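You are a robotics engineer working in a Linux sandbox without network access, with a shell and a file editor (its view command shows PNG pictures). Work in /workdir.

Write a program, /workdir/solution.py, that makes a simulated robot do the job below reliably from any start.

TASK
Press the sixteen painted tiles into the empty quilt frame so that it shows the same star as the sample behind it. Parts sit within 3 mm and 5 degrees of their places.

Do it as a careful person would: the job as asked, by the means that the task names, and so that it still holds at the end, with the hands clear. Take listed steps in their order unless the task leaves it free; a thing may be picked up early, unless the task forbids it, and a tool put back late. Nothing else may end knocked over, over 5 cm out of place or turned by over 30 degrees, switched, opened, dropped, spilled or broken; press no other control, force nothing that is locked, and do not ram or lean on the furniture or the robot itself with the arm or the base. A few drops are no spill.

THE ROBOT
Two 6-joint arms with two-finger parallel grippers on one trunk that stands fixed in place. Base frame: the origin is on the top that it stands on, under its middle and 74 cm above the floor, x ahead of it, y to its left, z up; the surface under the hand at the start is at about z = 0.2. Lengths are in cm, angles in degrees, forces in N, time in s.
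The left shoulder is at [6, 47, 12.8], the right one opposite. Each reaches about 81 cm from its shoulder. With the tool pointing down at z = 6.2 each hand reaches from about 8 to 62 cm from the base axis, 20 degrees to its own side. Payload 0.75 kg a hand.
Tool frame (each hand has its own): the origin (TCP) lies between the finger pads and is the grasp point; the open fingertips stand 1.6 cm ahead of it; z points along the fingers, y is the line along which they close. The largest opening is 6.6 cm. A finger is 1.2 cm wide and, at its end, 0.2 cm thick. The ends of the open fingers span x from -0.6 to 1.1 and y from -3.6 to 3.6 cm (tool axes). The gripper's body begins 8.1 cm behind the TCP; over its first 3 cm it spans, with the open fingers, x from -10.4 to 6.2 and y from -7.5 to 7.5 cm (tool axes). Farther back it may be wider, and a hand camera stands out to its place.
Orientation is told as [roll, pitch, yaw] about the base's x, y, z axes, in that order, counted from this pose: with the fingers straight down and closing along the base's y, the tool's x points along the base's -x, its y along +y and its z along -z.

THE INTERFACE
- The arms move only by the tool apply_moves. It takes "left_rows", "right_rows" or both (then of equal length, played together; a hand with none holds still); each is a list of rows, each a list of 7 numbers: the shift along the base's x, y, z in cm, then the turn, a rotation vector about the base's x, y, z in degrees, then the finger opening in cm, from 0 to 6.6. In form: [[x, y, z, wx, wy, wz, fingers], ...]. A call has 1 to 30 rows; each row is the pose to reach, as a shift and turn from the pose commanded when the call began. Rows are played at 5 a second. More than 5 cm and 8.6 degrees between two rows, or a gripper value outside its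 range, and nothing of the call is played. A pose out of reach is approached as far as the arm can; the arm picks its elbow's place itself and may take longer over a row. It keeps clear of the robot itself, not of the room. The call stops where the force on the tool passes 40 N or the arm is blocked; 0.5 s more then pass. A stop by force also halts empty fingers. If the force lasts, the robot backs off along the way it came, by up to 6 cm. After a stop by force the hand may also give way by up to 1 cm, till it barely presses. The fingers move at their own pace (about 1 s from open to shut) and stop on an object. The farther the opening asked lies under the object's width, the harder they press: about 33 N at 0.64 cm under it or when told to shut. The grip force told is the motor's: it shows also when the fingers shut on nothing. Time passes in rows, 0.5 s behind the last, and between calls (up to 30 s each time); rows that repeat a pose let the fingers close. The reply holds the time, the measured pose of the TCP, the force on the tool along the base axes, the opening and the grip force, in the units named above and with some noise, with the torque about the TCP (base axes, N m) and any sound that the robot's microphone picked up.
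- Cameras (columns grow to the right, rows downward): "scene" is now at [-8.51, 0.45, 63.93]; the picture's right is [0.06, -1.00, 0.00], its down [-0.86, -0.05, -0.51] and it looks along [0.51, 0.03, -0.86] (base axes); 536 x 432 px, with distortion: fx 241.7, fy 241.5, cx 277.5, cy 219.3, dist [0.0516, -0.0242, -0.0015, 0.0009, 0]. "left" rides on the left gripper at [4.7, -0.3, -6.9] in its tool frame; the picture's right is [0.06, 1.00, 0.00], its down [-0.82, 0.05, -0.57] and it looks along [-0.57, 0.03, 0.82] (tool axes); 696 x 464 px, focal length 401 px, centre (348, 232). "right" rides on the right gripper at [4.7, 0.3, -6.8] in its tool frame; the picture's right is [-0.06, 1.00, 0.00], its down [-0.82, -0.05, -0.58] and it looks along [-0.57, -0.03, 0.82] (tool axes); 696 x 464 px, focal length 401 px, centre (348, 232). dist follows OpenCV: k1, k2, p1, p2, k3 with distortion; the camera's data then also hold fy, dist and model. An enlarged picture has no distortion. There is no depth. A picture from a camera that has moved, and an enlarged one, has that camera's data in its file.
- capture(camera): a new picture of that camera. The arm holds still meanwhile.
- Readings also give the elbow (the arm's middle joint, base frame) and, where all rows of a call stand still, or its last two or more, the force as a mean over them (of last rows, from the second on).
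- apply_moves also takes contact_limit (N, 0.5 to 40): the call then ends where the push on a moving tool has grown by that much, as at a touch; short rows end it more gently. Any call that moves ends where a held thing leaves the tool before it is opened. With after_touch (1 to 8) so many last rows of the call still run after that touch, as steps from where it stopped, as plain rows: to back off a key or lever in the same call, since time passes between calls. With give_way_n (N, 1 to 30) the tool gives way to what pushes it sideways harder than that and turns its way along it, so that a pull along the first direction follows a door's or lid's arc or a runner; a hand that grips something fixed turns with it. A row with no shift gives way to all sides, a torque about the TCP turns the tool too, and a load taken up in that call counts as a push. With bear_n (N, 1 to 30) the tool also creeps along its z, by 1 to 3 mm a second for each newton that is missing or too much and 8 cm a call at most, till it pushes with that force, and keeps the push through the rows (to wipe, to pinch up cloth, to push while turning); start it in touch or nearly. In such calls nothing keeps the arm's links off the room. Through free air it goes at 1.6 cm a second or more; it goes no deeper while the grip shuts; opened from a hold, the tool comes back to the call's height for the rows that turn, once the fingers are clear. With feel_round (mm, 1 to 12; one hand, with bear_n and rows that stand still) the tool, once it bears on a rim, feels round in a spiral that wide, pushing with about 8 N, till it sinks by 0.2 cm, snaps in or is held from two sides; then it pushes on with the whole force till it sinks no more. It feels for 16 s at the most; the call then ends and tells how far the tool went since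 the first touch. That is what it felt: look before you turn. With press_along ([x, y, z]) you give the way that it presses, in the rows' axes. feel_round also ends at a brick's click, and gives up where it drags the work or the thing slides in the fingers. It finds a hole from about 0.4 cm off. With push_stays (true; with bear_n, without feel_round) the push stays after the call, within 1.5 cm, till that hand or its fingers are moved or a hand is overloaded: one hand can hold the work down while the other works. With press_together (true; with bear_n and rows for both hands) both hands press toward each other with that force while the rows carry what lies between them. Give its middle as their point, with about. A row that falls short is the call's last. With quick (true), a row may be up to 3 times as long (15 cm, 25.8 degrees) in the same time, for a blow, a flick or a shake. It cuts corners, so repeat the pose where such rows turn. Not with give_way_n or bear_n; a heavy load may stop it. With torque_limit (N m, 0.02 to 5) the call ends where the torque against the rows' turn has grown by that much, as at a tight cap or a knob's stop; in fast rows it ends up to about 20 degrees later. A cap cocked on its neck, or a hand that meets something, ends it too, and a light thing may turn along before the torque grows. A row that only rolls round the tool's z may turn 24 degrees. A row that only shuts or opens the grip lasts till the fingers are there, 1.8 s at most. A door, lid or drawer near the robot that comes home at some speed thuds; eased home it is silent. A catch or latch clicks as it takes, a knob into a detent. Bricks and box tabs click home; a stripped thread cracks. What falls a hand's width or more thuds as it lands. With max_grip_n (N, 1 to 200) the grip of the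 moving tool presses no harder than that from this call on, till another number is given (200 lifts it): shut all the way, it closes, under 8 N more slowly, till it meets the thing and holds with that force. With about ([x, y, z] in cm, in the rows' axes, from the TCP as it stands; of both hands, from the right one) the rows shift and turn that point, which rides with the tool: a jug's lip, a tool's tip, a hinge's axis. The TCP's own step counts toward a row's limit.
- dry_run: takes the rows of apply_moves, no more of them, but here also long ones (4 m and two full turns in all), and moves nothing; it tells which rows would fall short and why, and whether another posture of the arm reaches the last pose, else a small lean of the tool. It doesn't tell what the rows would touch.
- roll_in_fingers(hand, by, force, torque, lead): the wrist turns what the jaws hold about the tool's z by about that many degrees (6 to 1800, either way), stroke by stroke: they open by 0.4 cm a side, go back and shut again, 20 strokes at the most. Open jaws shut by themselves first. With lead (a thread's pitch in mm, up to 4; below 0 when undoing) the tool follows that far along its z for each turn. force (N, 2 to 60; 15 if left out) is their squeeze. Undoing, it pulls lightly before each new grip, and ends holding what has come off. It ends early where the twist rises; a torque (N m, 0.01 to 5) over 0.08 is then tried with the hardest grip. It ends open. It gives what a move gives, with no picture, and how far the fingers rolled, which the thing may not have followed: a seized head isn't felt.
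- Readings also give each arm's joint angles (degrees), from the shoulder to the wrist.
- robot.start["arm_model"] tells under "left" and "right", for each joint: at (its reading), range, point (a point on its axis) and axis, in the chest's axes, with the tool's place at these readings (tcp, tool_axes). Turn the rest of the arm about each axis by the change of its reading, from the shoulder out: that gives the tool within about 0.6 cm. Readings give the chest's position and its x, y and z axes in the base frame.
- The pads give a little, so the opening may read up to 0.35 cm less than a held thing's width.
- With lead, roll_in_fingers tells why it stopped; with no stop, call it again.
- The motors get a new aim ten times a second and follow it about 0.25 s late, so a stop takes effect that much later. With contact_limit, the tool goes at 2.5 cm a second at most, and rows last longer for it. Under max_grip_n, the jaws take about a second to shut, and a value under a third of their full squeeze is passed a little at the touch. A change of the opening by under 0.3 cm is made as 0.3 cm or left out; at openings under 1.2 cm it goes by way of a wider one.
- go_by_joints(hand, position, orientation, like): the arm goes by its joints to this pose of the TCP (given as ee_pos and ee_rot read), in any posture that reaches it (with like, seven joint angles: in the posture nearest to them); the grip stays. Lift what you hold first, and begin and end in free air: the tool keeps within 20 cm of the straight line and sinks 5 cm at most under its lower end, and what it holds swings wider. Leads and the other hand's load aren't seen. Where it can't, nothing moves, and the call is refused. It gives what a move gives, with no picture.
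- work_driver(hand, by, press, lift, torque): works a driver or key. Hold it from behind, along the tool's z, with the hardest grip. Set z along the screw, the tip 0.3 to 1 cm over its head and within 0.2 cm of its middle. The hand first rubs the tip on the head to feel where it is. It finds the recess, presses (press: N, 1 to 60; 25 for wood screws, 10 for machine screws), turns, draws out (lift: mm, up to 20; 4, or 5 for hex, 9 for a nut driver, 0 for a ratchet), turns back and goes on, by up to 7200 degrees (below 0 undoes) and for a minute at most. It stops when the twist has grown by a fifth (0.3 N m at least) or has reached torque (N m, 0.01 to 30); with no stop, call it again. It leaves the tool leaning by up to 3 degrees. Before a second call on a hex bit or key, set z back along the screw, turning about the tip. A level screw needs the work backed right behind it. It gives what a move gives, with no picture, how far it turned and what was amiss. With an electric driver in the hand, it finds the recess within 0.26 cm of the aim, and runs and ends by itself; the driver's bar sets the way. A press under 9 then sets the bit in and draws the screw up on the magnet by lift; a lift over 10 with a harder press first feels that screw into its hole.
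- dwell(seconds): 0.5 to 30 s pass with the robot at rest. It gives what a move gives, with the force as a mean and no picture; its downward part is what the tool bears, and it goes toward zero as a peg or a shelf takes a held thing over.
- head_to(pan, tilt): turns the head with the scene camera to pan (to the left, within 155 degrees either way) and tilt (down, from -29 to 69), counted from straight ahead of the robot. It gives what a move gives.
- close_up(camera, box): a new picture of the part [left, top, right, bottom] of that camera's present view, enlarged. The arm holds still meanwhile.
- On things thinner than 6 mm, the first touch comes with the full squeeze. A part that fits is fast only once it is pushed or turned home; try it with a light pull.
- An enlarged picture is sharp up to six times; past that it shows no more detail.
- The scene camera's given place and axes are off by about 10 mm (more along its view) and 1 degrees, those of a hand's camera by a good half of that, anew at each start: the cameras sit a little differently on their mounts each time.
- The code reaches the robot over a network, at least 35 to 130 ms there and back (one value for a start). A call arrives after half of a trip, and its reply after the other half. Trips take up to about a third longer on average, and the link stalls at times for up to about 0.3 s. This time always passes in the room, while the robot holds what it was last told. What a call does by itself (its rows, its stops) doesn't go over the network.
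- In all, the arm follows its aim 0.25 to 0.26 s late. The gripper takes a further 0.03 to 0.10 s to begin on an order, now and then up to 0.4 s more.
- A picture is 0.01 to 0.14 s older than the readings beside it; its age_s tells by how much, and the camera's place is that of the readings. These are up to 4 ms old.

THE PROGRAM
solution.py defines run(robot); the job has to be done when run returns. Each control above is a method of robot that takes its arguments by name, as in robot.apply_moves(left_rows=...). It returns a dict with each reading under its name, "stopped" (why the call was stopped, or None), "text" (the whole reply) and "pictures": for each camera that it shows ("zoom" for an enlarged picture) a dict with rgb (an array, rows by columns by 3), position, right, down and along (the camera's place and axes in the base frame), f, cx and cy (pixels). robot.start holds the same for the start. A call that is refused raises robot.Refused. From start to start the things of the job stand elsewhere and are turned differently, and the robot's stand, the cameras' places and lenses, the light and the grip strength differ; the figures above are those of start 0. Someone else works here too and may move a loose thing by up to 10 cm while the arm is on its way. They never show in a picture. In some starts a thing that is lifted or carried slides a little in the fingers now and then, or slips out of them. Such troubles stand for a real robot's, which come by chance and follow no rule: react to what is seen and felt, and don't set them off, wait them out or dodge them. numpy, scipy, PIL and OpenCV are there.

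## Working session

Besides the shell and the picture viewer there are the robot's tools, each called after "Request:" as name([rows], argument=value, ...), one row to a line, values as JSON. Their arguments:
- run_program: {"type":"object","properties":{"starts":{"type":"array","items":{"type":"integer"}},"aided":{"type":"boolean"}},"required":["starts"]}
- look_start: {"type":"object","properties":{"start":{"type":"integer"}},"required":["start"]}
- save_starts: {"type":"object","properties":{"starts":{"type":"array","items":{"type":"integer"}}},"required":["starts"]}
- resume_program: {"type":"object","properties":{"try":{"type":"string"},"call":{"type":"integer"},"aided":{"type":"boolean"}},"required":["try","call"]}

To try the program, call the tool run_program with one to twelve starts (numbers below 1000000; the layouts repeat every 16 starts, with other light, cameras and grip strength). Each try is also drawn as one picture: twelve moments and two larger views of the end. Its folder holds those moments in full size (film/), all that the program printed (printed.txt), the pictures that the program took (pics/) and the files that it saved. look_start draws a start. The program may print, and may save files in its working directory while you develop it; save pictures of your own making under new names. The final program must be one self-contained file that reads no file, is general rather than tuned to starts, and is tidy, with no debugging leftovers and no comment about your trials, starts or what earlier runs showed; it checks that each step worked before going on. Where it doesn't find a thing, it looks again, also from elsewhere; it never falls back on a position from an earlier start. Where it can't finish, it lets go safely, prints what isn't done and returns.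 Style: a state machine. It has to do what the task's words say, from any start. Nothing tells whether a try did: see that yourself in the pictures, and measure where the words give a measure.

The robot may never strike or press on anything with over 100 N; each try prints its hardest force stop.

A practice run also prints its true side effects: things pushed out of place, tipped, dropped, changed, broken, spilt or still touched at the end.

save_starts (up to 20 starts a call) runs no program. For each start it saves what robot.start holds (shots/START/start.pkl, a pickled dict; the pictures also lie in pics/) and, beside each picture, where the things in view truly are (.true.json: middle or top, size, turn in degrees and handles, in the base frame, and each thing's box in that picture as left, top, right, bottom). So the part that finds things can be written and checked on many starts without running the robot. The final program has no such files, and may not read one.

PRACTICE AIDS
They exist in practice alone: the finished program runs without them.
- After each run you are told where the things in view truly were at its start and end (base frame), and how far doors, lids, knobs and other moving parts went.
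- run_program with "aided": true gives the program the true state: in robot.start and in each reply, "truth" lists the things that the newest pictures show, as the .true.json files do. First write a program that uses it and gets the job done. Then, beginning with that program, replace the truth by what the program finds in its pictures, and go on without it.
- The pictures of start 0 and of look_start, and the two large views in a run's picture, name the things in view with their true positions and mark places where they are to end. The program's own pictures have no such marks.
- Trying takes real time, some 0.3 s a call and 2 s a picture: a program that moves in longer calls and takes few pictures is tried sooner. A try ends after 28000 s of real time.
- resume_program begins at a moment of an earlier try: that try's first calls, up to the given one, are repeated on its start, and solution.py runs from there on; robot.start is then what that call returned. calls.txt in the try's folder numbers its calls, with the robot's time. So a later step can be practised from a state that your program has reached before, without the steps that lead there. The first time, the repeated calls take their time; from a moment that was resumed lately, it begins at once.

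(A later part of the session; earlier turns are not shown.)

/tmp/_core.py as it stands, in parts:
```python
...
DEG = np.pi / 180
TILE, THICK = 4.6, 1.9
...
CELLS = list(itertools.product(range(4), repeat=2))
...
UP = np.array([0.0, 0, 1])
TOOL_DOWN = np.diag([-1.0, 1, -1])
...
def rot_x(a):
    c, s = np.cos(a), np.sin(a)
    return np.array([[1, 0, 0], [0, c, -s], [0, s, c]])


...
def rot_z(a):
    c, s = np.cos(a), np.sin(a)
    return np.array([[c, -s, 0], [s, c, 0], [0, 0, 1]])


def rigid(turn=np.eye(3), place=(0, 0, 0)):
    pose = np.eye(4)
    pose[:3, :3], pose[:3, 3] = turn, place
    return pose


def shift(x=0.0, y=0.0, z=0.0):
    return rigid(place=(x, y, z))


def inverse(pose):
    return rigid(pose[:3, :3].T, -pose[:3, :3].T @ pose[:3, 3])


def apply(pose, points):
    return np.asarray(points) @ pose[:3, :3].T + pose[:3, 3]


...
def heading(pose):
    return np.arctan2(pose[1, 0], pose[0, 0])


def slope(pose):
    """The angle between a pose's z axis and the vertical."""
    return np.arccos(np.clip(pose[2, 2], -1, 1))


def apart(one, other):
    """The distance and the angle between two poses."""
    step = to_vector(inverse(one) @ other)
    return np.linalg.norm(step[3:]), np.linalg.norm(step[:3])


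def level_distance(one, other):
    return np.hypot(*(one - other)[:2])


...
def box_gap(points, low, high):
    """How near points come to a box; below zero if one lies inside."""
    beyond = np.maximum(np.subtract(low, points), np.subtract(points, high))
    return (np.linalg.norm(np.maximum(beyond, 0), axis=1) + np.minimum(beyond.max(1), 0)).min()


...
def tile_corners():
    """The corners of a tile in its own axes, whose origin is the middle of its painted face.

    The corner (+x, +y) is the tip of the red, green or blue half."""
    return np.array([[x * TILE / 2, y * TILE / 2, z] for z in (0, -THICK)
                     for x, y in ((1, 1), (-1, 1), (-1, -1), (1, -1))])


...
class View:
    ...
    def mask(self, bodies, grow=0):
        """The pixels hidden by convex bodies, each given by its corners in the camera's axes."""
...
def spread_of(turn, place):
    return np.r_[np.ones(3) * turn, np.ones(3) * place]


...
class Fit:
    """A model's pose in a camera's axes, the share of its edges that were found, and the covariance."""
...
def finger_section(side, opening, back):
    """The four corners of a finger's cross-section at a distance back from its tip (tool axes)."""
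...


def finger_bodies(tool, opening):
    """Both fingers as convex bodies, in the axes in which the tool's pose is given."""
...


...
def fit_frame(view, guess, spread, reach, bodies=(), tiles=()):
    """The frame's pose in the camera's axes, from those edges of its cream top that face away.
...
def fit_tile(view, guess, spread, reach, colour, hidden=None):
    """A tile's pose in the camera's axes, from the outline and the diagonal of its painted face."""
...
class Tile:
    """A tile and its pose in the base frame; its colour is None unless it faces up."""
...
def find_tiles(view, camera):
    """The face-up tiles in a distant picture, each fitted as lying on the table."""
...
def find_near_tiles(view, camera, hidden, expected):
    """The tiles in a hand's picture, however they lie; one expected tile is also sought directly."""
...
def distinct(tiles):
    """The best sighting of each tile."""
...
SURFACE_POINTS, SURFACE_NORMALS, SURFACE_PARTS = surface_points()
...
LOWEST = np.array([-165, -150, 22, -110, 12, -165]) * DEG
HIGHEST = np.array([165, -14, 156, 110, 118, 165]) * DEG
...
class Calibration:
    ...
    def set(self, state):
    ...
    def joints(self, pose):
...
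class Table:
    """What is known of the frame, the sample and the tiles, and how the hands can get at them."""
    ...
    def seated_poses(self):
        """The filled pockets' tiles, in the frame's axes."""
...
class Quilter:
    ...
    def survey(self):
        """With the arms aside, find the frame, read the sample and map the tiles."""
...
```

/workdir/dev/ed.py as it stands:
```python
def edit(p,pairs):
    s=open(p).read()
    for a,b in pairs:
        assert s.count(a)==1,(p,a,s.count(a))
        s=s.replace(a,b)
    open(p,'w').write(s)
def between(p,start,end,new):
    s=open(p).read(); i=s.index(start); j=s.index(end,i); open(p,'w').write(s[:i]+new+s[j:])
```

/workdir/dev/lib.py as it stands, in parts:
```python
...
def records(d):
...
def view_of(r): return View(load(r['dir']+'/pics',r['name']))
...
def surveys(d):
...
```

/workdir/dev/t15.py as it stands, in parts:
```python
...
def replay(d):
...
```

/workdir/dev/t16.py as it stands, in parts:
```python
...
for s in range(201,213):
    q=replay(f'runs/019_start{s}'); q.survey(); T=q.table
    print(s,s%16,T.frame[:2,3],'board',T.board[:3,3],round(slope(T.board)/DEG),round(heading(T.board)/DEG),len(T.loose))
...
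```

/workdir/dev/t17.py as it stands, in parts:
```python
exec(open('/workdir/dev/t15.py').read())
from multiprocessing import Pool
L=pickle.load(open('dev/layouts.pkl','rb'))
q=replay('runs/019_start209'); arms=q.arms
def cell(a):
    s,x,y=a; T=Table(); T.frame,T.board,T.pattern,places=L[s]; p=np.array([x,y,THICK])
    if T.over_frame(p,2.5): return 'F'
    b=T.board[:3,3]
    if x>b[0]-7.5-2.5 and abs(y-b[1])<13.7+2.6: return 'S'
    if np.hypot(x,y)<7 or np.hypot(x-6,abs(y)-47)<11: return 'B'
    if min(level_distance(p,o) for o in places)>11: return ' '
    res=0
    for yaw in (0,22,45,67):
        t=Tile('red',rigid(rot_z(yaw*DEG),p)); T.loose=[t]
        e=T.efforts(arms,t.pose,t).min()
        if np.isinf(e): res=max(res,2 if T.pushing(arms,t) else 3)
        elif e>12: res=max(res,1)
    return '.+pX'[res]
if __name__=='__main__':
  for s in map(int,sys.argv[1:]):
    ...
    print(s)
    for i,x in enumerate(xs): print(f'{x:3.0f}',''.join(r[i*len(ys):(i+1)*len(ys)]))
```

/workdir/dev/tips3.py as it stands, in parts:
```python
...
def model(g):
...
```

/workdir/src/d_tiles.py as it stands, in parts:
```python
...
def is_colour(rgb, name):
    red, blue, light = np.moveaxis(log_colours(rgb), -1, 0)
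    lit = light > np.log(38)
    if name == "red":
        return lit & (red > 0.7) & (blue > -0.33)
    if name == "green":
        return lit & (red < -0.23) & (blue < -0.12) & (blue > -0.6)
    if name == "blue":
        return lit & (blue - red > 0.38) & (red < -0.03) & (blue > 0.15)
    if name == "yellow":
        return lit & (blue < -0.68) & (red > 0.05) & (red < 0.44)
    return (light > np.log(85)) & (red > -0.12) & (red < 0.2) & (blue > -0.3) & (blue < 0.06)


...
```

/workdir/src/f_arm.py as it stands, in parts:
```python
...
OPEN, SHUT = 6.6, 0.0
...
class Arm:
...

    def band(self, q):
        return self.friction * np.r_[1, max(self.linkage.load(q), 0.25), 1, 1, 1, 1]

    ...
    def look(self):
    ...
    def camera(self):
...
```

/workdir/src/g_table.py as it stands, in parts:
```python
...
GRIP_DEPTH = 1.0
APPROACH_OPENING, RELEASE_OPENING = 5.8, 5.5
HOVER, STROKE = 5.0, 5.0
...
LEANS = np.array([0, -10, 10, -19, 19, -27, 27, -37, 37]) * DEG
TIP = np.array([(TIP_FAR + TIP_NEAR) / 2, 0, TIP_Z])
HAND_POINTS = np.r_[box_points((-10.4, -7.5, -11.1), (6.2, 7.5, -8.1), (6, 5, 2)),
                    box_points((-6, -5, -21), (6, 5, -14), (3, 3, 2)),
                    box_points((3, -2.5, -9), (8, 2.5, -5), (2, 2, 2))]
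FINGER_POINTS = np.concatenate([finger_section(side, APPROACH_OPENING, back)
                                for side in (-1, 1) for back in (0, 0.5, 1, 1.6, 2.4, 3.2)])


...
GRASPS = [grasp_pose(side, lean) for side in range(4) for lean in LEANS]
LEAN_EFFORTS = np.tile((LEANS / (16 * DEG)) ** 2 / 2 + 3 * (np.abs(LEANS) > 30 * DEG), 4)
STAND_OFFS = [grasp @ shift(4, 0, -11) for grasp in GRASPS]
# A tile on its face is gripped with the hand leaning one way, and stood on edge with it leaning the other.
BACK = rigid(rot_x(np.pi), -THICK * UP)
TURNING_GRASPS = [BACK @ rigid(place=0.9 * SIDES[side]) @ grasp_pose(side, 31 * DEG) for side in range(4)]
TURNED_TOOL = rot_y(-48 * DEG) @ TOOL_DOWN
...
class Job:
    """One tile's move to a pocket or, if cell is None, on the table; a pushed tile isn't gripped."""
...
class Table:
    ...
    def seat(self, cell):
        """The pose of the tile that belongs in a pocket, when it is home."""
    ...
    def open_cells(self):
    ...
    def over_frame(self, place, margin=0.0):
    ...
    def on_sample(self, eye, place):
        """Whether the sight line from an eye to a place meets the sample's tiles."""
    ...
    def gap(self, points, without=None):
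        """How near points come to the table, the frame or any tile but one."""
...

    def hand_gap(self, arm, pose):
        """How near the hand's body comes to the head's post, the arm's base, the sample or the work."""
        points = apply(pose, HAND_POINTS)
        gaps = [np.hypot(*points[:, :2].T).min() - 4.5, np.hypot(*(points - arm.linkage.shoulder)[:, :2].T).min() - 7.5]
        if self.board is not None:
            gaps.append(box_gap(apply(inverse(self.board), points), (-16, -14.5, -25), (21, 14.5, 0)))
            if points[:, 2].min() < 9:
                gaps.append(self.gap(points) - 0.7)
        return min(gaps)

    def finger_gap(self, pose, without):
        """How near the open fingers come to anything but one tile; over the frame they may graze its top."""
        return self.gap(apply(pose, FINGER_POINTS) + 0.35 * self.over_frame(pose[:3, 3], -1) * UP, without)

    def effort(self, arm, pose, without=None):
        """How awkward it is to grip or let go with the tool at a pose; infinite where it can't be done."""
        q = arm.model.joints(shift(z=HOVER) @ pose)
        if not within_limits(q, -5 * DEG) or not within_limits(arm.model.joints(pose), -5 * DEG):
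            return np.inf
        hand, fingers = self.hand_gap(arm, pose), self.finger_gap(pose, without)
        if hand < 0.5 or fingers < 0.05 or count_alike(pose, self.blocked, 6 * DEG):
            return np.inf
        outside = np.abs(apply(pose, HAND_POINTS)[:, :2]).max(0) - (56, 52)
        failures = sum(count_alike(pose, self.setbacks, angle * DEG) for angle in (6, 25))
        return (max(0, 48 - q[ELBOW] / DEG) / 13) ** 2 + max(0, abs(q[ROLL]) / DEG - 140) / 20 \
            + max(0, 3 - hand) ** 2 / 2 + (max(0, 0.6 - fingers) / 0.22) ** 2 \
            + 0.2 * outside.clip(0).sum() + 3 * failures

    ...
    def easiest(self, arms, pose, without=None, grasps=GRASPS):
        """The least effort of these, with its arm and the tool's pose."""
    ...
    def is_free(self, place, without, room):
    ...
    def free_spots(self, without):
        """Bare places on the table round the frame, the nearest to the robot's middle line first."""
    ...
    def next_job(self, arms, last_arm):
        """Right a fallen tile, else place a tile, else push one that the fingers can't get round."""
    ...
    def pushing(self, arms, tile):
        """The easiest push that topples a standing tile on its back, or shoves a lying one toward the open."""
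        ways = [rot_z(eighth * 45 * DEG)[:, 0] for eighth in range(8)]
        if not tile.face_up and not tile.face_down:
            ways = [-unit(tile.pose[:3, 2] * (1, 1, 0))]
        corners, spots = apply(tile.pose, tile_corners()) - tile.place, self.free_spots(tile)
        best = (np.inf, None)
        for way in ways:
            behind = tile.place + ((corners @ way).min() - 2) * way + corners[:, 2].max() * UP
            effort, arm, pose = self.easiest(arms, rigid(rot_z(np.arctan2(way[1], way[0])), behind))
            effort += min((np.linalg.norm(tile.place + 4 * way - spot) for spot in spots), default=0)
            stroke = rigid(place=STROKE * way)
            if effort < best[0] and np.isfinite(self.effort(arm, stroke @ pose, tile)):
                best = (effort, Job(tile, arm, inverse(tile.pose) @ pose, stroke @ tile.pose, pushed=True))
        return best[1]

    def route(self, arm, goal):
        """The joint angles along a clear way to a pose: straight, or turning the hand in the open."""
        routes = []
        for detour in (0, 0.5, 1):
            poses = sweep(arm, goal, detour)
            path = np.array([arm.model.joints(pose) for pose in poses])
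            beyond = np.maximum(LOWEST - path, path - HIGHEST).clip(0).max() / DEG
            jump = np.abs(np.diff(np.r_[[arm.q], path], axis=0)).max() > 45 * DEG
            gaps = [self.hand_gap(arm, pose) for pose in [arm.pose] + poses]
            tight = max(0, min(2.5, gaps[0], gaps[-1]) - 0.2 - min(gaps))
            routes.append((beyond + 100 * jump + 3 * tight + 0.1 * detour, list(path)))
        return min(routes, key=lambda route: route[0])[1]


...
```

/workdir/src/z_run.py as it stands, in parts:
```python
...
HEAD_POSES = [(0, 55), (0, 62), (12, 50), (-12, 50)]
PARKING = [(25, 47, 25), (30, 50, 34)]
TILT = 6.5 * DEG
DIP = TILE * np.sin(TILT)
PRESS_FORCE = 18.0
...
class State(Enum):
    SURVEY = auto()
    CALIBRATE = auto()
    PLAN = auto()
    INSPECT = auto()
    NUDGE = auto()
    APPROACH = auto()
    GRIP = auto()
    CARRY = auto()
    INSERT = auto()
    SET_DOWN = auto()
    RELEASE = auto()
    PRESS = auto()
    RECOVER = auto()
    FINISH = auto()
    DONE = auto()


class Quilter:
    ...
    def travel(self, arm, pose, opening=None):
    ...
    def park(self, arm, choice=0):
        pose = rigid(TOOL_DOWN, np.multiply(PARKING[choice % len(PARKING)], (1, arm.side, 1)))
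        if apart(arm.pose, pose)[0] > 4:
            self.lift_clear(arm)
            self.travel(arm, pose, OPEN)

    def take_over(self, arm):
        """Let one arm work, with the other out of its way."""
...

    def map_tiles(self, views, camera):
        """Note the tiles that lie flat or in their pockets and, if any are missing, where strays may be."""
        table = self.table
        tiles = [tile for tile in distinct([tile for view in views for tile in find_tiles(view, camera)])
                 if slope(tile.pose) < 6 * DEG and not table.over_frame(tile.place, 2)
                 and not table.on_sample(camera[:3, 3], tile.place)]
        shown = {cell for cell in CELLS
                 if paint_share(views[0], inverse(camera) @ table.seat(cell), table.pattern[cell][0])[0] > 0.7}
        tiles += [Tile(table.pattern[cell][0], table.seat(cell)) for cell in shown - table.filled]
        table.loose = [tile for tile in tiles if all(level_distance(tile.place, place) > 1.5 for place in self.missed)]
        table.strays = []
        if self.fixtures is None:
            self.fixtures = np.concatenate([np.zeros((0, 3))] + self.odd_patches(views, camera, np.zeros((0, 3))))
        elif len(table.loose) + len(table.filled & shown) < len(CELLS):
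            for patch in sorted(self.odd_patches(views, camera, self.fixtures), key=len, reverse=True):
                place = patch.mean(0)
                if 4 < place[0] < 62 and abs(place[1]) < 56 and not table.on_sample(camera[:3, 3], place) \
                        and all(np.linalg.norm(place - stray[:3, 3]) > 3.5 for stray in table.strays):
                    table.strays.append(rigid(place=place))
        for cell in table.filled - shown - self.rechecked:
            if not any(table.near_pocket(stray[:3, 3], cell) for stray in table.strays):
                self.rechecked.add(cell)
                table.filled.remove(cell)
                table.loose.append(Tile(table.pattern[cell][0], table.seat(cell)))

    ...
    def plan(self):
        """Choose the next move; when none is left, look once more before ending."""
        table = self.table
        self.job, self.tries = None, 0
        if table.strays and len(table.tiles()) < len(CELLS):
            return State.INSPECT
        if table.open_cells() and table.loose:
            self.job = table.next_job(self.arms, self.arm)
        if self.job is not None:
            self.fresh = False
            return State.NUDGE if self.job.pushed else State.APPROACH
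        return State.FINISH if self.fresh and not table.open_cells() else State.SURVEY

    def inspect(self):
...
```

```bash
cd /workdir; python3 - <<'EOF'
exec(open('/workdir/dev/ed.py').read())
edit('/workdir/src/d_tiles.py',[("return lit & (blue < -0.68) & (red > 0.05) & (red < 0.44)","return lit & (blue < -0.68) & (red > -0.1) & (red < 0.44)")])
EOF
cat > dev/t18.py <<'EOF'
exec(open('/workdir/dev/t15.py').read())
_load=load
def job(a):
    global load
    s,level=a; d=f'runs/019_start{s}'
    base=np.median(_load(d+'/pics',surveys(d)[0][0])['rgb'][300:400,:,1])
    def load(d,n):
        p=_load(d,n); p['rgb']=np.clip(p['rgb']*(level/base),0,255).astype(np.uint8); return p
    q=replay(d); q.survey(); T=q.table
    if T.frame is None: return f'{s} {level} (base {base:.0f}) no frame'
    if T.pattern is None: return f'{s} {level} no sample'
    n=len(T.loose); pat=''.join(T.pattern[c][0][0]+str(round(T.pattern[c][1]/DEG/90)) for c in CELLS); lo=min(t.support for t in T.loose)
    q.robot.k=len(q.robot.S)-2; q.idle_surveys=0; q.survey()
    return f'{s} {level} (base {base:.0f}) first {n} min {lo:.2f} pat {hash(pat)%100} last {len(T.loose)} strays {len(T.strays)}'
from multiprocessing import Pool
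if __name__=='__main__':
    with Pool(2) as P:
        for r in P.imap(job,[(s,l) for l in map(int,sys.argv[1].split(',')) for s in (201,203,204,205,206,207,210,212)]): print(r)
EOF
python3 dev/t18.py 65,80,175,200
```

```text
201 65 (base 191) first 16 min 0.74 pat 97 last 16 strays 0
203 65 (base 122) first 16 min 0.76 pat 97 last 16 strays 0
204 65 (base 111) first 16 min 0.83 pat 97 last 16 strays 0
205 65 (base 129) first 16 min 0.83 pat 97 last 16 strays 0
206 65 (base 113) first 16 min 0.76 pat 97 last 16 strays 0
207 65 (base 109) first 16 min 0.80 pat 97 last 16 strays 0
210 65 (base 125) first 16 min 0.81 pat 97 last 16 strays 0
212 65 (base 131) first 16 min 0.79 pat 97 last 16 strays 0
201 80 (base 191) first 16 min 0.74 pat 97 last 16 strays 0
203 80 (base 122) first 16 min 0.76 pat 97 last 16 strays 0
204 80 (base 111) first 16 min 0.83 pat 97 last 16 strays 0
205 80 (base 129) first 16 min 0.83 pat 97 last 16 strays 0
206 80 (base 113) first 16 min 0.76 pat 97 last 16 strays 0
207 80 (base 109) first 16 min 0.80 pat 97 last 16 strays 0
210 80 (base 125) first 16 min 0.81 pat 97 last 16 strays 0
212 80 (base 131) first 16 min 0.80 pat 97 last 16 strays 0
201 175 (base 191) first 16 min 0.74 pat 97 last 16 strays 0
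203 175 (base 122) first 16 min 0.75 pat 97 last 16 strays 0
204 175 (base 111) first 16 min 0.80 pat 97 last 16 strays 0
205 175 (base 129) first 16 min 0.82 pat 97 last 16 strays 0
206 175 (base 113) first 16 min 0.76 pat 97 last 16 strays 0
207 175 (base 109) first 16 min 0.78 pat 97 last 16 strays 0
210 175 (base 125) first 16 min 0.80 pat 97 last 16 strays 0
212 175 (base 131) first 16 min 0.75 pat 97 last 16 strays 0
201 200 (base 191) first 16 min 0.74 pat 97 last 16 strays 0
203 200 (base 122) first 16 min 0.76 pat 97 last 16 strays 0
204 200 (base 111) first 16 min 0.81 pat 97 last 16 strays 0
205 200 (base 129) first 16 min 0.83 pat 97 last 16 strays 0
206 200 (base 113) first 16 min 0.81 pat 97 last 16 strays 0
207 200 (base 109) first 16 min 0.78 pat 97 last 16 strays 0
210 200 (base 125) first 16 min 0.80 pat 97 last 16 strays 0
212 200 (base 131) first 16 min 0.74 pat 97 last 16 strays 0
```

```bash
cd /workdir; cat > dev/t19.py <<'EOF'
exec(open('/workdir/dev/lib.py').read())
from multiprocessing import Pool
def job(d):
    R=[r for r in records(d) if r['name']]; out=[]
    base={a:np.median([np.median(view_of(r).rgb[60:200,:,1]) for r in R if r['arm']==a and r['state']=='grip'][:8]) for a in('left','right')}
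    res={}
    for r in R[:90:1]:
        v=view_of(r); rgb=v.rgb.copy(); fing=finger_bodies(r['tic'],r['width']); ref=None
        for level in (0,65,190):
            v.rgb=np.clip(rgb*(level/base[r['arm']] if level else 1),0,255).astype(np.float32)
            if r['kind']=='sight_tile' and r['tile'][0]:
                t=Tile(*r['tile']); S=[x for x in find_near_tiles(v,r['camera'],v.mask(fing,3),t) if np.linalg.norm(x.place-t.place)<2.5]
                f=Fit(S[0].pose,S[0].support) if S else Fit(t.pose,0); k='tile '+r['state']
            elif r['kind']=='sight_held':
                f=fit_tile(v,r['tic']@r['held'],spread_of(5*DEG,.5),.5,r['tile'][0],v.mask(fing)); k='held'
            elif r['kind']=='sight_frame' and r['state']!='calibrate':
                T=Table(); T.frame,T.pattern,T.filled=r['frame'],r['pattern'],r['filled']
                b=fing+([apply(r['tic']@r['held'],tile_corners())] if r['held'] is not None else [apply(inverse(r['camera'])@r['tile'][1],tile_corners())])
                f=fit_frame(v,inverse(r['camera'])@T.frame,spread_of(1.8*DEG,.9),.6,b,T.seated_poses()); k='frame'
            else: break
            if level==0: ref=f
            if ref.support>.6: res.setdefault((k,level),[]).append((f.support,apart(ref.pose,f.pose)[0]))
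    return d,base,res
if __name__=='__main__':
    A={}
    with Pool(2) as P:
        for d,base,res in P.imap(job,sys.argv[1:]):
            print(d,base)
            for k in res: A.setdefault(k,[]).extend(res[k])
    for k in sorted(A):
        a=np.array(A[k]); print(k,len(a),'support',np.percentile(a[:,0],(0,5,50)),'shift',np.percentile(a[:,1],(50,95,100)))
EOF
time python3 dev/t19.py runs/015_start{5,7,10,11,13,15}
```

```text
runs/015_start5 {'left': np.float32(108.5), 'right': np.float32(112.0)}
runs/015_start7 {'left': np.float32(122.5), 'right': np.float32(133.0)}
runs/015_start10 {'left': np.float32(111.0), 'right': np.float32(109.0)}
runs/015_start11 {'left': np.float32(112.0), 'right': np.float32(113.0)}
runs/015_start13 {'left': np.float32(116.0), 'right': np.float32(104.5)}
runs/015_start15 {'left': np.float32(104.0), 'right': np.float32(128.5)}
('frame', 0) 163 support [0.62 0.7  0.9 ] shift [0. 0. 0.]
('frame', 65) 163 support [0.51 0.66 0.88] shift [0.   0.06 0.16]
('frame', 190) 163 support [0.63 0.71 0.89] shift [0.01 0.04 0.15]
('held', 0) 85 support [0.65 0.82 0.92] shift [0. 0. 0.]
('held', 65) 85 support [0.65 0.8  0.92] shift [0.   0.01 0.02]
('held', 190) 85 support [0.69 0.79 0.92] shift [0.01 0.05 0.24]
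('tile approach', 0) 84 support [0.69 0.86 0.99] shift [0. 0. 0.]
('tile approach', 65) 84 support [0.69 0.88 0.99] shift [0.   0.01 0.09]
('tile approach', 190) 84 support [0.69 0.72 0.91] shift [0.05 0.17 0.28]
('tile grip', 0) 84 support [0.85 0.9  0.98] shift [0. 0. 0.]
('tile grip', 65) 84 support [0.81 0.89 0.98] shift [0.   0.   0.01]
('tile grip', 190) 84 support [0.76 0.88 0.98] shift [0.03 0.08 0.33]
('tile release', 0) 79 support [0.93 0.95 0.99] shift [0. 0. 0.]
('tile release', 65) 79 support [0.93 0.95 0.99] shift [0.   0.   0.01]
('tile release', 190) 79 support [0.73 0.84 0.98] shift [0.04 0.13 0.27]
real	0m53.072s
user	1m35.157s
sys	0m7.712s
```

```bash
cd /workdir; cat > /tmp/e4.py <<'EOF'
exec(open('/workdir/dev/ed.py').read())
edit('/workdir/src/g_table.py',[
("""FINGER_POINTS = np.concatenate([finger_section(side, APPROACH_OPENING, back)
                                for side in (-1, 1) for back in (0, 0.5, 1, 1.6, 2.4, 3.2)])
""","""OPEN_FINGERS, SHUT_FINGERS = (np.concatenate([finger_section(side, opening, back) for side in (-1, 1)
                                              for back in (0, 0.5, 1, 1.6, 2.4, 3.2)])
                              for opening in (APPROACH_OPENING, SHUT))
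"""),
("""STAND_OFFS = [grasp @ shift(4, 0, -11) for grasp in GRASPS]
""","""STAND_OFFS = [grasp @ shift(4, 0, -11) for grasp in GRASPS]
POKES = [shift(z=-GRIP_DEPTH) @ rigid(rot_z(yaw * DEG) @ rot_x(tilt * DEG) @ TOOL_DOWN) @ rigid(place=-TIP)
         for tilt in (0, -22, 22, -42, 42) for yaw in range(0, 360, 30)]
"""),
("""    def finger_gap(self, pose, without):
        \"\"\"How near the open fingers come to anything but one tile; over the frame they may graze its top.\"\"\"
        return self.gap(apply(pose, FINGER_POINTS) + 0.35 * self.over_frame(pose[:3, 3], -1) * UP, without)

    def effort(self, arm, pose, without=None):
        \"\"\"How awkward it is to grip or let go with the tool at a pose; infinite where it can't be done.\"\"\"
""","""    def finger_gap(self, pose, without, fingers):
        \"\"\"How near the fingers come to anything but one tile; over the frame they may graze its top.\"\"\"
        return self.gap(apply(pose, fingers) + 0.35 * self.over_frame(pose[:3, 3], -1) * UP, without)

    def effort(self, arm, pose, without=None, fingers=OPEN_FINGERS):
        \"\"\"How awkward it is to work with the tool at a pose; infinite where it can't be done.\"\"\"
"""),
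("""        hand, fingers = self.hand_gap(arm, pose), self.finger_gap(pose, without)
        if hand < 0.5 or fingers < 0.05 or""","""        hand, tips = self.hand_gap(arm, pose), self.finger_gap(pose, without, fingers)
        if hand < 0.5 or tips < 0.05 or"""),
("max(0, 0.6 - fingers)","max(0, 0.6 - tips)"),
("""            gaps.append(box_gap(apply(inverse(self.board), points), (-16, -14.5, -25), (21, 14.5, 0)))
            if points[:, 2].min() < 9:
""","""            with_tip = np.r_[points, [apply(pose, TIP)]]
            gaps.append(box_gap(apply(inverse(self.board), with_tip), (-16, -14.5, -25), (21, 14.5, 0)))
            if points[:, 2].min() < 9:
"""),
])
between('/workdir/src/g_table.py','''        corners, spots = apply(tile.pose, tile_corners()) - tile.place''','''    def route(self''','''        corners, spots = apply(tile.pose, tile_corners()) - tile.place, self.free_spots(tile)
        best = (np.inf, None)
        for way in ways:
            behind = tile.place + ((corners @ way).min() - 2) * way + corners[:, 2].max() * UP
            start, stroke = rigid(rot_z(np.arctan2(way[1], way[0])), behind), rigid(place=STROKE * way)
            left_to_go = min((np.linalg.norm(tile.place + 4 * way - spot) for spot in spots), default=0)
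            for arm, pose in itertools.product(arms, start @ POKES):
                effort = left_to_go + 8 * (np.pi - slope(pose)) + self.effort(arm, pose, None, SHUT_FINGERS)
                if effort < best[0] and np.isfinite(self.effort(arm, stroke @ pose, tile, SHUT_FINGERS)):
                    best = (effort, Job(tile, arm, inverse(tile.pose) @ pose, stroke @ tile.pose, pushed=True))
        return best[1]

''')
edit('/workdir/src/z_run.py',[
("PARKING = [(25, 47, 25), (30, 50, 34)]\n","PARKING = [(25, 47, 25), (30, 50, 34)]\nLOOKOUTS = [(12, 20, 22), (26, 36, 22)]\n"),
("    PLAN = auto()\n","    PLAN = auto()\n    SEARCH = auto()\n"),
("""        return State.FINISH if self.fresh and not table.open_cells() else State.SURVEY
""","""        if self.fresh and not table.open_cells():
            return State.FINISH
        return State.SEARCH if self.fresh and len(table.tiles()) < len(CELLS) else State.SURVEY

    def search(self):
        \"\"\"Look with the hands' cameras for tiles that the scene camera has not shown.\"\"\"
        table = self.table
        self.fresh = False
        for arm, place in itertools.product(self.arms, LOOKOUTS):
            self.take_over(arm)
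            self.travel(arm, arm.upright_at(place), OPEN)
            table.loose += [tile for tile in self.lying_tiles([arm.look()], arm.camera)
                            if table.is_free(tile.place, None, TILE - 1)]
        return State.PLAN
"""),
("        pose = rigid(TOOL_DOWN, np.multiply(PARKING[choice % len(PARKING)], (1, arm.side, 1)))\n","        pose = arm.upright_at(PARKING[choice % len(PARKING)])\n"),
("""    def map_tiles(self, views, camera):
        \"\"\"Note the tiles that lie flat or in their pockets and, if any are missing, where strays may be.\"\"\"
        table = self.table
        tiles = [tile for tile in distinct([tile for view in views for tile in find_tiles(view, camera)])
                 if slope(tile.pose) < 6 * DEG and not table.over_frame(tile.place, 2)
                 and not table.on_sample(camera[:3, 3], tile.place)]
""","""    def lying_tiles(self, views, camera):
        \"\"\"The tiles that pictures from afar show lying flat on the table.\"\"\"
        return [tile for tile in distinct([tile for view in views for tile in find_tiles(view, camera)])
                if slope(tile.pose) < 6 * DEG and not self.table.over_frame(tile.place, 2)
                and not self.table.on_sample(camera[:3, 3], tile.place)]

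    def map_tiles(self, views, camera):
        \"\"\"Note the tiles that lie flat or in their pockets and, if any are missing, where strays may be.\"\"\"
        table, tiles = self.table, self.lying_tiles(views, camera)
"""),
])
edit('/workdir/src/f_arm.py',[("""    def band(self, q):
""","""    def upright_at(self, place):
        \"\"\"The pose with the fingers straight down at a place, given as for the left arm.\"\"\"
        return rigid(TOOL_DOWN, np.multiply(place, (1, self.side, 1)))

    def band(self, q):
""")])
EOF
python3 /tmp/e4.py; sed -i "s/if x>b\[0\]-7.5-2.5 and abs(y-b\[1\])<13.7+2.6: return 'S'/u=rot_z(-heading(T.board))@(p-b)\n    if u[0]>-7.5-2.5 and abs(u[1])<13.7+2.6: return 'S'/" dev/t17.py; time python3 dev/t17.py 209 207 202 203 206 | awk '$1>44 || $1<18'
```

```text
209
 64                  SSSSSSSSSSSSSSSS                          
 62                  SSSSSSSSSSSSSSSS                          
 60                  SSSSSSSSSSSSSSSS                          
 58                  SSSSSSSSSSSSSSSS                          
 56             ....pSSSSSSSSSSSSSSSS ...                      
 54            .....pSSSSSSSSSSSSSSSSp.....                    
 52           .......SSSSSSSSSSSSSSSS..........                
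 50           .......SSSSSSSSSSSSSSSS............              
 48          ........SSSSSSSSSSSSSSSS.............             
 46          ..........FFFFFFFFFFFFFFFF............            
 16    BBBBp...........FFFFFFFFFFFFFFFF.............. BBBB     
 14  BBBBBBBB............          .................BBBBBBBB   
 12 BBBBBBBBBB...........           ...............BBBBBBBBBB  
 10 BBBBBBBBBB..........             ..............BBBBBBBBBB  
  8 BBBBBBBBBB    .....                ..  ........BBBBBBBBBB  
  6 BBBBBBBBBB                 BBB         .......pBBBBBBBBBB  
  4 BBBBBBBBBB                BBBBB        ........BBBBBBBBBB  
  2 BBBBBBBBBB               BBBBBBB        .......BBBBBBBBBB  
  0 BBBBBBBBBB               BBBBBBB         ......BBBBBBBBBB  
207
 64                          SSSSSSSSSSSSSSSSpppp              
 62                         SSSSSSSSSSSSSSSSSppp...            
 60                         SSSSSSSSSSSSSSSSSppp....           
 58                         SSSSSSSSSSSSSSSSSp......           
 56                         SSSSSSSSSSSSSSSSp.......           
 54                  ...... SSSSSSSSSSSSSSSSp....... ..        
 52            ...........FFFFFFFFFFFFFFFFSS.............      
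 50           ............FFFFFFFFFFFFFFFFSS..............     
 48        ...............FFFFFFFFFFFFFFFFS................    
 46       ................FFFFFFFFFFFFFFFF.................    
 16    BBBBp..................    ................... BBBB     
 14  BBBBBBBB.................    ..................BBBBBBBB   
 12 BBBBBBBBBB................    .................BBBBBBBBBB  
 10 BBBBBBBBBB...............      ................BBBBBBBBBB  
  8 BBBBBBBBBB..... .........      ............... BBBBBBBBBB  
  6 BBBBBBBBBB        ......   BBB  .......        BBBBBBBBBB  
  4 BBBBBBBBBB                BBBBB   ...          BBBBBBBBBB  
  2 BBBBBBBBBB               BBBBBBB               BBBBBBBBBB  
  0 BBBBBBBBBB               BBBBBBB               BBBBBBBBBB  
202
 64                               SSSSSSSSSSSSSSSSS            
 62                               SSSSSSSSSSSSSSSS             
 60                               SSSSSSSSSSSSSSSS             
 58                .....          SSSSSSSSSSSSSSSSp+...        
 56               ........        SSSSSSSSSSSSSSSSp......      
 54              ............     SSSSSSSSSSSSSSSSp......      
 52              .............    SSFFFFFFFFFFSSSS........     
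 50             ..............FFFFFFFFFFFFFFFFSSSS..........   
 48             ..............FFFFFFFFFFFFFFFFSSSS...........  
 46              .............FFFFFFFFFFFFFFFF...............  
 16    BBBB       ...................    ............pBBBB     
 14  BBBBBBBB    ...................     ...........BBBBBBBB   
 12 BBBBBBBBBB   ...................     ..........BBBBBBBBBB  
 10 BBBBBBBBBB   ..................      ..........BBBBBBBBBB  
  8 BBBBBBBBBB   ...........  .pp         .........BBBBBBBBBB  
  6 BBBBBBBBBB    ..........   BBB         ....... BBBBBBBBBB  
  4 BBBBBBBBBB    .........   BBBBB         ....   BBBBBBBBBB  
  2 BBBBBBBBBB      ......   BBBBBBB               BBBBBBBBBB  
  0 BBBBBBBBBB               BBBBBBB               BBBBBBBBBB  
203
 64              SSSSSSSSSSSSSSSSS                             
 62              SSSSSSSSSSSSSSSSS                             
 60              SSSSSSSSSSSSSSSSSS                            
 58               SSSSSSSSSSSSSSSSS                            
 56               SSSSSSSSSSSSSSSSS      .....                 
 54               SSSSSSSSSSSSSSSSSS   ........                
 52                SSSSSSSSSSSSSSSSS   .........  .....        
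 50                SSSSSSFFFFFFFFFFFFFFFF....... ........      
 48            ...pSSSSSSFFFFFFFFFFFFFFFF................      
 46           .....pSSSSSFFFFFFFFFFFFFFFF.................     
 16    BBBBp.....................    ................pBBBB     
 14  BBBBBBBB.....................   ...............BBBBBBBB   
 12 BBBBBBBBBB.  .................   ..............BBBBBBBBBB  
 10 BBBBBBBBBB    ................    .............BBBBBBBBBB  
  8 BBBBBBBBBB         ........ppp    .............BBBBBBBBBB  
  6 BBBBBBBBBB         .......pBBB      .......... BBBBBBBBBB  
  4 BBBBBBBBBB          .....pBBBBB                BBBBBBBBBB  
  2 BBBBBBBBBB           ..ppBBBBBBB               BBBBBBBBBB  
  0 BBBBBBBBBB              pBBBBBBB               BBBBBBBBBB  
206
 64               SSSSSSSSSSSSSSSSS                            
 62              SSSSSSSSSSSSSSSSSS                            
 60              SSSSSSSSSSSSSSSSS                             
 58              SSSSSSSSSSSSSSSSS                             
 56             SSSSSSSSSSSSSSSSSS                             
 54             SSSSSSSSSSSSSSSSS      .....                   
 52             SSSSSSSSSSSSSSSSS    ........                  
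 50               SSSSSSSSSSSSSSS    ............              
 48              ....SFFFFFFFFFFFFFFFF.............            
 46      ... .........FFFFFFFFFFFFFFFF.............            
 16    BBBBp..........FFFFFFFFFFp+................... BBBB     
 14  BBBBBBBB..............   ......................BBBBBBBB   
 12 BBBBBBBBBB.............   .....................BBBBBBBBBB  
 10 BBBBBBBBBB.............   .....................BBBBBBBBBB  
  8 BBBBBBBBBB............    ppppp................BBBBBBBBBB  
  6 BBBBBBBBBBp...........    pBBBpp..............pBBBBBBBBBB  
  4 BBBBBBBBBB...........     BBBBBppp.  ..........BBBBBBBBBB  
  2 BBBBBBBBBB      ...      BBBBBBBpp      .......BBBBBBBBBB  
  0 BBBBBBBBBB               BBBBBBB          .... BBBBBBBBBB  
real	1m22.657s
user	2m40.729s
sys	0m0.199s
```

```bash
cd /workdir; cat > /tmp/e5.py <<'EOF'
exec(open('/workdir/dev/ed.py').read())
between('/workdir/src/g_table.py','    def hand_gap(self','    def finger_gap(','''    def fixture_gap(self, arm, points):
        """How near points come to the head's post, the arm's base or the sample."""
        return min(np.hypot(*points[:, :2].T).min() - 4.5, np.hypot(*(points - arm.linkage.shoulder)[:, :2].T).min() - 7.5,
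                   np.inf if self.board is None else box_gap(apply(inverse(self.board), points), *SAMPLE_BOX))

    def hand_gap(self, arm, pose):
        """How near the hand comes to the fixtures, or its body to the work."""
        points = apply(pose, HAND_POINTS)
        low = self.frame is not None and points[:, 2].min() < 9
        return min(self.fixture_gap(arm, np.r_[points, [apply(pose, TIP)]]), self.gap(points) - 0.7 if low else np.inf)

''')
edit('/workdir/src/g_table.py',[
("""        return min(np.hypot(*points[:, :2].T).min() - 4.5, np.hypot(*(points - arm.linkage.shoulder)[:, :2].T).min() - 7.5,
                   np.inf if self.board is None else box_gap(apply(inverse(self.board), points), *SAMPLE_BOX))
""","""        post, base = (np.hypot(*(points - foot)[:, :2].T).min() for foot in (0, arm.linkage.shoulder))
        sample = np.inf if self.board is None else box_gap(apply(inverse(self.board), points), *SAMPLE_BOX)
        return min(post - 4.5, base - 7.5, sample)
"""),
("TIP = np.array(","SAMPLE_BOX = (-16, -14.5, -25), (21, 14.5, 0)\nTIP = np.array("),
("""            left_to_go = min((np.linalg.norm(tile.place + 4 * way - spot) for spot in spots), default=0)
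            for arm, pose in itertools.product(arms, start @ POKES):
                effort = left_to_go + 8 * (np.pi - slope(pose)) + self.effort(arm, pose, None, SHUT_FINGERS)
""","""            rooms = [min(self.gap(body + step * way, tile), *(self.fixture_gap(arm, body + step * way) for arm in arms))
                     for step in (0, 1.5, 3)]
            drawback = 15 * (rooms[0] - min(rooms)) \\
                + min((np.linalg.norm(tile.place + 4 * way - spot) for spot in spots), default=0)
            for arm, pose in itertools.product(arms, start @ POKES):
                effort = drawback + 8 * (np.pi - slope(pose)) + self.effort(arm, pose, None, SHUT_FINGERS)
"""),
("""        best = (np.inf, None)
        for way in ways:
""","""        body, best = apply(tile.pose @ shift(z=-THICK / 2), SURFACE_POINTS) + 0.2 * UP, (np.inf, None)
        for way in ways:
"""),
])
EOF
python3 /tmp/e5.py; cat > dev/t20.py <<'EOF'
exec(open('/workdir/dev/t15.py').read())
from multiprocessing import Pool
L=pickle.load(open('dev/layouts.pkl','rb'))
q=replay('runs/019_start209'); arms=q.arms
def worst(T,arm,a,b):
    arm.q=arm.model.joints(a); path=T.route(arm,b)
    return min(T.hand_gap(arm,arm.model.pose(x)) for x in path), max(np.maximum(LOWEST-x,x-HIGHEST).max()/DEG for x in path)
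def cell(a):
    s,x,y=a; T=Table(); T.frame,T.board,T.pattern,places=L[s]; p=np.array([x,y,THICK])
    if T.over_frame(p,2.8): return 'F'
    b=T.board[:3,3]; u=rot_z(-heading(T.board))@(p-b)
    if u[0]>-7.5-2.5 and abs(u[1])<13.7+2.8: return 'S'
    if np.hypot(x,y)<7 or np.hypot(x-6,abs(y)-47)<11: return 'B'
    if min(level_distance(p,o) for o in places)>11: return ' '
    if np.hypot(x,y)>14 and np.hypot(x-6,abs(y)-47)>15 and not(u[0]>-18 and abs(u[1])<26): return '.'
    rnd=np.random.default_rng(int(x*100+y+100)); g=9;lim=-9
    for k in range(2):
        t=Tile('red',rigid(rot_z(rnd.uniform(0,6.3)),p)); T.loose=[t]; c=[c for c in CELLS if T.pattern[c][0]=='red'][rnd.integers(8)]; T.filled=set(CELLS)-{c}
        j=T.next_job(arms,arms[0])
        if j is None: return 'X'
        h=shift(z=5)@j.start; arm=j.arm
        e,_,seatpose=T.easiest([arm],T.seat(CELLS[rnd.integers(16)]))
        legs=[(arm.upright_at(PARKING[0]),h)]+([(shift(z=4)@seatpose,h)] if np.isfinite(e) else [])
        legs+=[(shift(z=4.8)@j.target@j.grasp,arm.upright_at(PARKING[0]))] if j.pushed else [(shift(z=4.8)@j.start,shift(z=4)@j.target@j.grasp)]
        for a,b in legs:
            w=worst(T,arm,a,b); g=min(g,w[0]); lim=max(lim,w[1])
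    return 'L' if lim>8 else '.' if g>0 else str(min(9,int(-g)))
if __name__=='__main__':
  for s in map(int,sys.argv[1:]):
    xs=np.r_[np.arange(64,38,-2.),np.arange(20,-1,-2.)]; ys=np.arange(50,-53,-2.)
    with Pool(2) as P: r=P.map(cell,[(s,x,y) for x in xs for y in ys],20)
    print(s)
    for i,x in enumerate(xs): print(f'{x:3.0f}',''.join(r[i*len(ys):(i+1)*len(ys)]))
EOF
time python3 dev/t20.py 209 207 206
```

```text
209
 64               SSSSSSSSSSSSSSSS                      
 62               SSSSSSSSSSSSSSSS                      
 60               SSSSSSSSSSSSSSSS                      
 58               SSSSSSSSSSSSSSSS                      
 56          .....SSSSSSSSSSSSSSSS ...                  
 54         ......SSSSSSSSSSSSSSSS......                
 52        ......2SSSSSSSSSSSSSSSS..........            
 50        .......SSSSSSSSSSSSSSSS............          
 48       ........SSSSSSSSSSSSSSSS.............         
 46       ..........FFFFFFFFFFFFFFFF............        
 44  .... ..........FFFFFFFFFFFFFFFF............        
 42 ................FFFFFFFFFFFFFFFF...............     
 40 ................FFFFFFFFFFFFFFFF................    
 20     ...........FFFFFFFFFFFFFFFFF..............      
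 18     ...........FFFFFFFFFFFFFFFFF..............      
 16 BBBB.2.........FFFFFFFFFFFFFFFFF.............. BBBB 
 14 BBBBBB............          .................BBBBBBB
 12 BBBBBBB...........           ...............BBBBBBBB
 10 BBBBBBB2.........             ..............BBBBBBBB
  8 BBBBBBB    .....                ..  ........BBBBBBBB
  6 BBBBBBB                 BBB         ........BBBBBBBB
  4 BBBBBBB                BBBBB        ........BBBBBBBB
  2 BBBBBBB               BBBBBBB        .......BBBBBBBB
  0 BBBBBBB               BBBBBBB         ......BBBBBBBB
207
 64                      SSSSSSSSSSSSSSSSS....          
 62                      SSSSSSSSSSSSSSSSS......        
 60                      SSSSSSSSSSSSSSSSS.......       
 58                      SSSSSSSSSSSSSSSSS.......       
 56                      SSSSSSSSSSSSSSSS........       
 54               ...... SSSSSSSSSSSSSSSS........ ..    
 52         ...........FFFFFFFFFFFFFFFFSS.............  
 50        ............FFFFFFFFFFFFFFFFSS.............. 
 48     ...............FFFFFFFFFFFFFFFFSS...............
 46    ................FFFFFFFFFFFFFFFF.................
 44   .................FFFFFFFFFFFFFFFF.................
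 42   .................FFFFFFFFFFFFFFFF.................
 40  ..................FFFFFFFFFFFFFFFF.................
 20     ...................     ..................      
 18     ...................    ...................      
 16 BBBB...................    ................... BBBB 
 14 BBBBBB.................    ..................BBBBBBB
 12 BBBBBBB................    .................BBBBBBBB
 10 BBBBBBB...............      ................BBBBBBBB
  8 BBBBBBB..... .........      ..0............ BBBBBBBB
  6 BBBBBBB        ......   BBB  .......        BBBBBBBB
  4 BBBBBBB                BBBBB   ...          BBBBBBBB
  2 BBBBBBB               BBBBBBB               BBBBBBBB
  0 BBBBBBB               BBBBBBB               BBBBBBBB
206
 64            SSSSSSSSSSSSSSSSS                        
 62           SSSSSSSSSSSSSSSSSS                        
 60           SSSSSSSSSSSSSSSSSS                        
 58           SSSSSSSSSSSSSSSSS                         
 56          SSSSSSSSSSSSSSSSSS                         
 54          SSSSSSSSSSSSSSSSS      .....               
 52          SSSSSSSSSSSSSSSSS    ........              
 50            SSSSSSSSSSSSSSS    ............          
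 48           ....SFFFFFFFFFFFFFFFF.............        
 46   ... .........FFFFFFFFFFFFFFFF.............        
 44 ...............FFFFFFFFFFFFFFFF..............       
 42 ...............FFFFFFFFFFFFFFFF..............       
 40 ...............FFFFFFFFFFFFFFFF..............       
 20  ..............FFFFFFFFFFFFFFFFF...............     
 18   .............FFFFFFFFFFFFFFFFF...............     
 16 BBBB...........FFFFFFFFFFFFFFFFF.............. BBBB 
 14 BBBBBB..............   ......................BBBBBBB
 12 BBBBBBB.............   .....................BBBBBBBB
 10 BBBBBBB.............   .....................BBBBBBBB
  8 BBBBBBB............    ..X....0.............BBBBBBBB
  6 BBBBBBB............    .BBB.................BBBBBBBB
  4 BBBBBBB...........     BBBBB....  ..........BBBBBBBB
  2 BBBBBBB      ...      BBBBBBB..      .......BBBBBBBB
  0 BBBBBBB               BBBBBBB          .... BBBBBBBB
real	6m57.375s
user	13m27.403s
sys	0m0.235s
```

```bash
cd /workdir; ls; ls src dev runs | head -120; wc -l src/*.py solution.py; cat dev/build.sh
```

```text
__pycache__
dev
pics
runs
shots
solution.py
src
start0
dev:
a.png
b.png
build.sh
cal1.pkl
cal1.py
cal2.py
cal3.py
col.py
col2.py
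col3.py
cols.pkl
drops.py
ed.py
exp_dry.py
exp_fric.py
exp_ins.py
exp_ins2.py
exp_ins3.py
exp_ins4.py
exp_survey.py
fr1.py
fr2.py
fr3.py
fr4.py
fr5.py
geo.py
kin.py
layouts.pkl
lib.py
m_left_0.png
m_left_1.png
m_left_2.png
m_left_3.png
m_right_0.png
m_right_1.png
m_right_2.png
m_right_3.png
m_scene_0.png
m_scene_1.png
m_scene_2.png
m_scene_3.png
mont.py
pics.py
q1.py
q2.py
q3.py
s1.py
s2.py
s3.py
solution_v1_clean.py
solution_v2_clean.py
src_v1
sum.sh
surv.py
t1.py
t10.py
t11.py
t12.py
t13.py
t14.py
t15.py
t16.py
t17.py
t18.py
t19.py
t2.py
t20.py
t3.py
t4.py
t5.py
t6.py
t7.py
t8.py
t9.py
tips.py
tips2.py
tips3.py
toss.py
trace.py
v1.py
v2.py

runs:
002_start1
003_start0
004_start0
006_start1
006_start10
006_start11
006_start15
007_start0
008_start0
009_start0
010_start0
011_start0
012_start0
013_start0
014_start1
014_start2
014_start3
014_start4
015_start10
015_start11
015_start12
015_start13
015_start14
015_start15
015_start5
015_start6
015_start7
015_start8
015_start9
016_start17
016_start19
016_start24
016_start26
016_start28
016_start30
017_start200
   128 src/a_geometry.py
   150 src/b_edges.py
    95 src/c_models.py
   260 src/d_tiles.py
   130 src/e_strays.py
   241 src/f_arm.py
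   312 src/g_table.py
   551 src/z_run.py
  1836 solution.py
  3703 total
#!/bin/bash
cd /workdir; cat src/[a-z]_*.py $1 > solution.py; python3 -m py_compile solution.py
```

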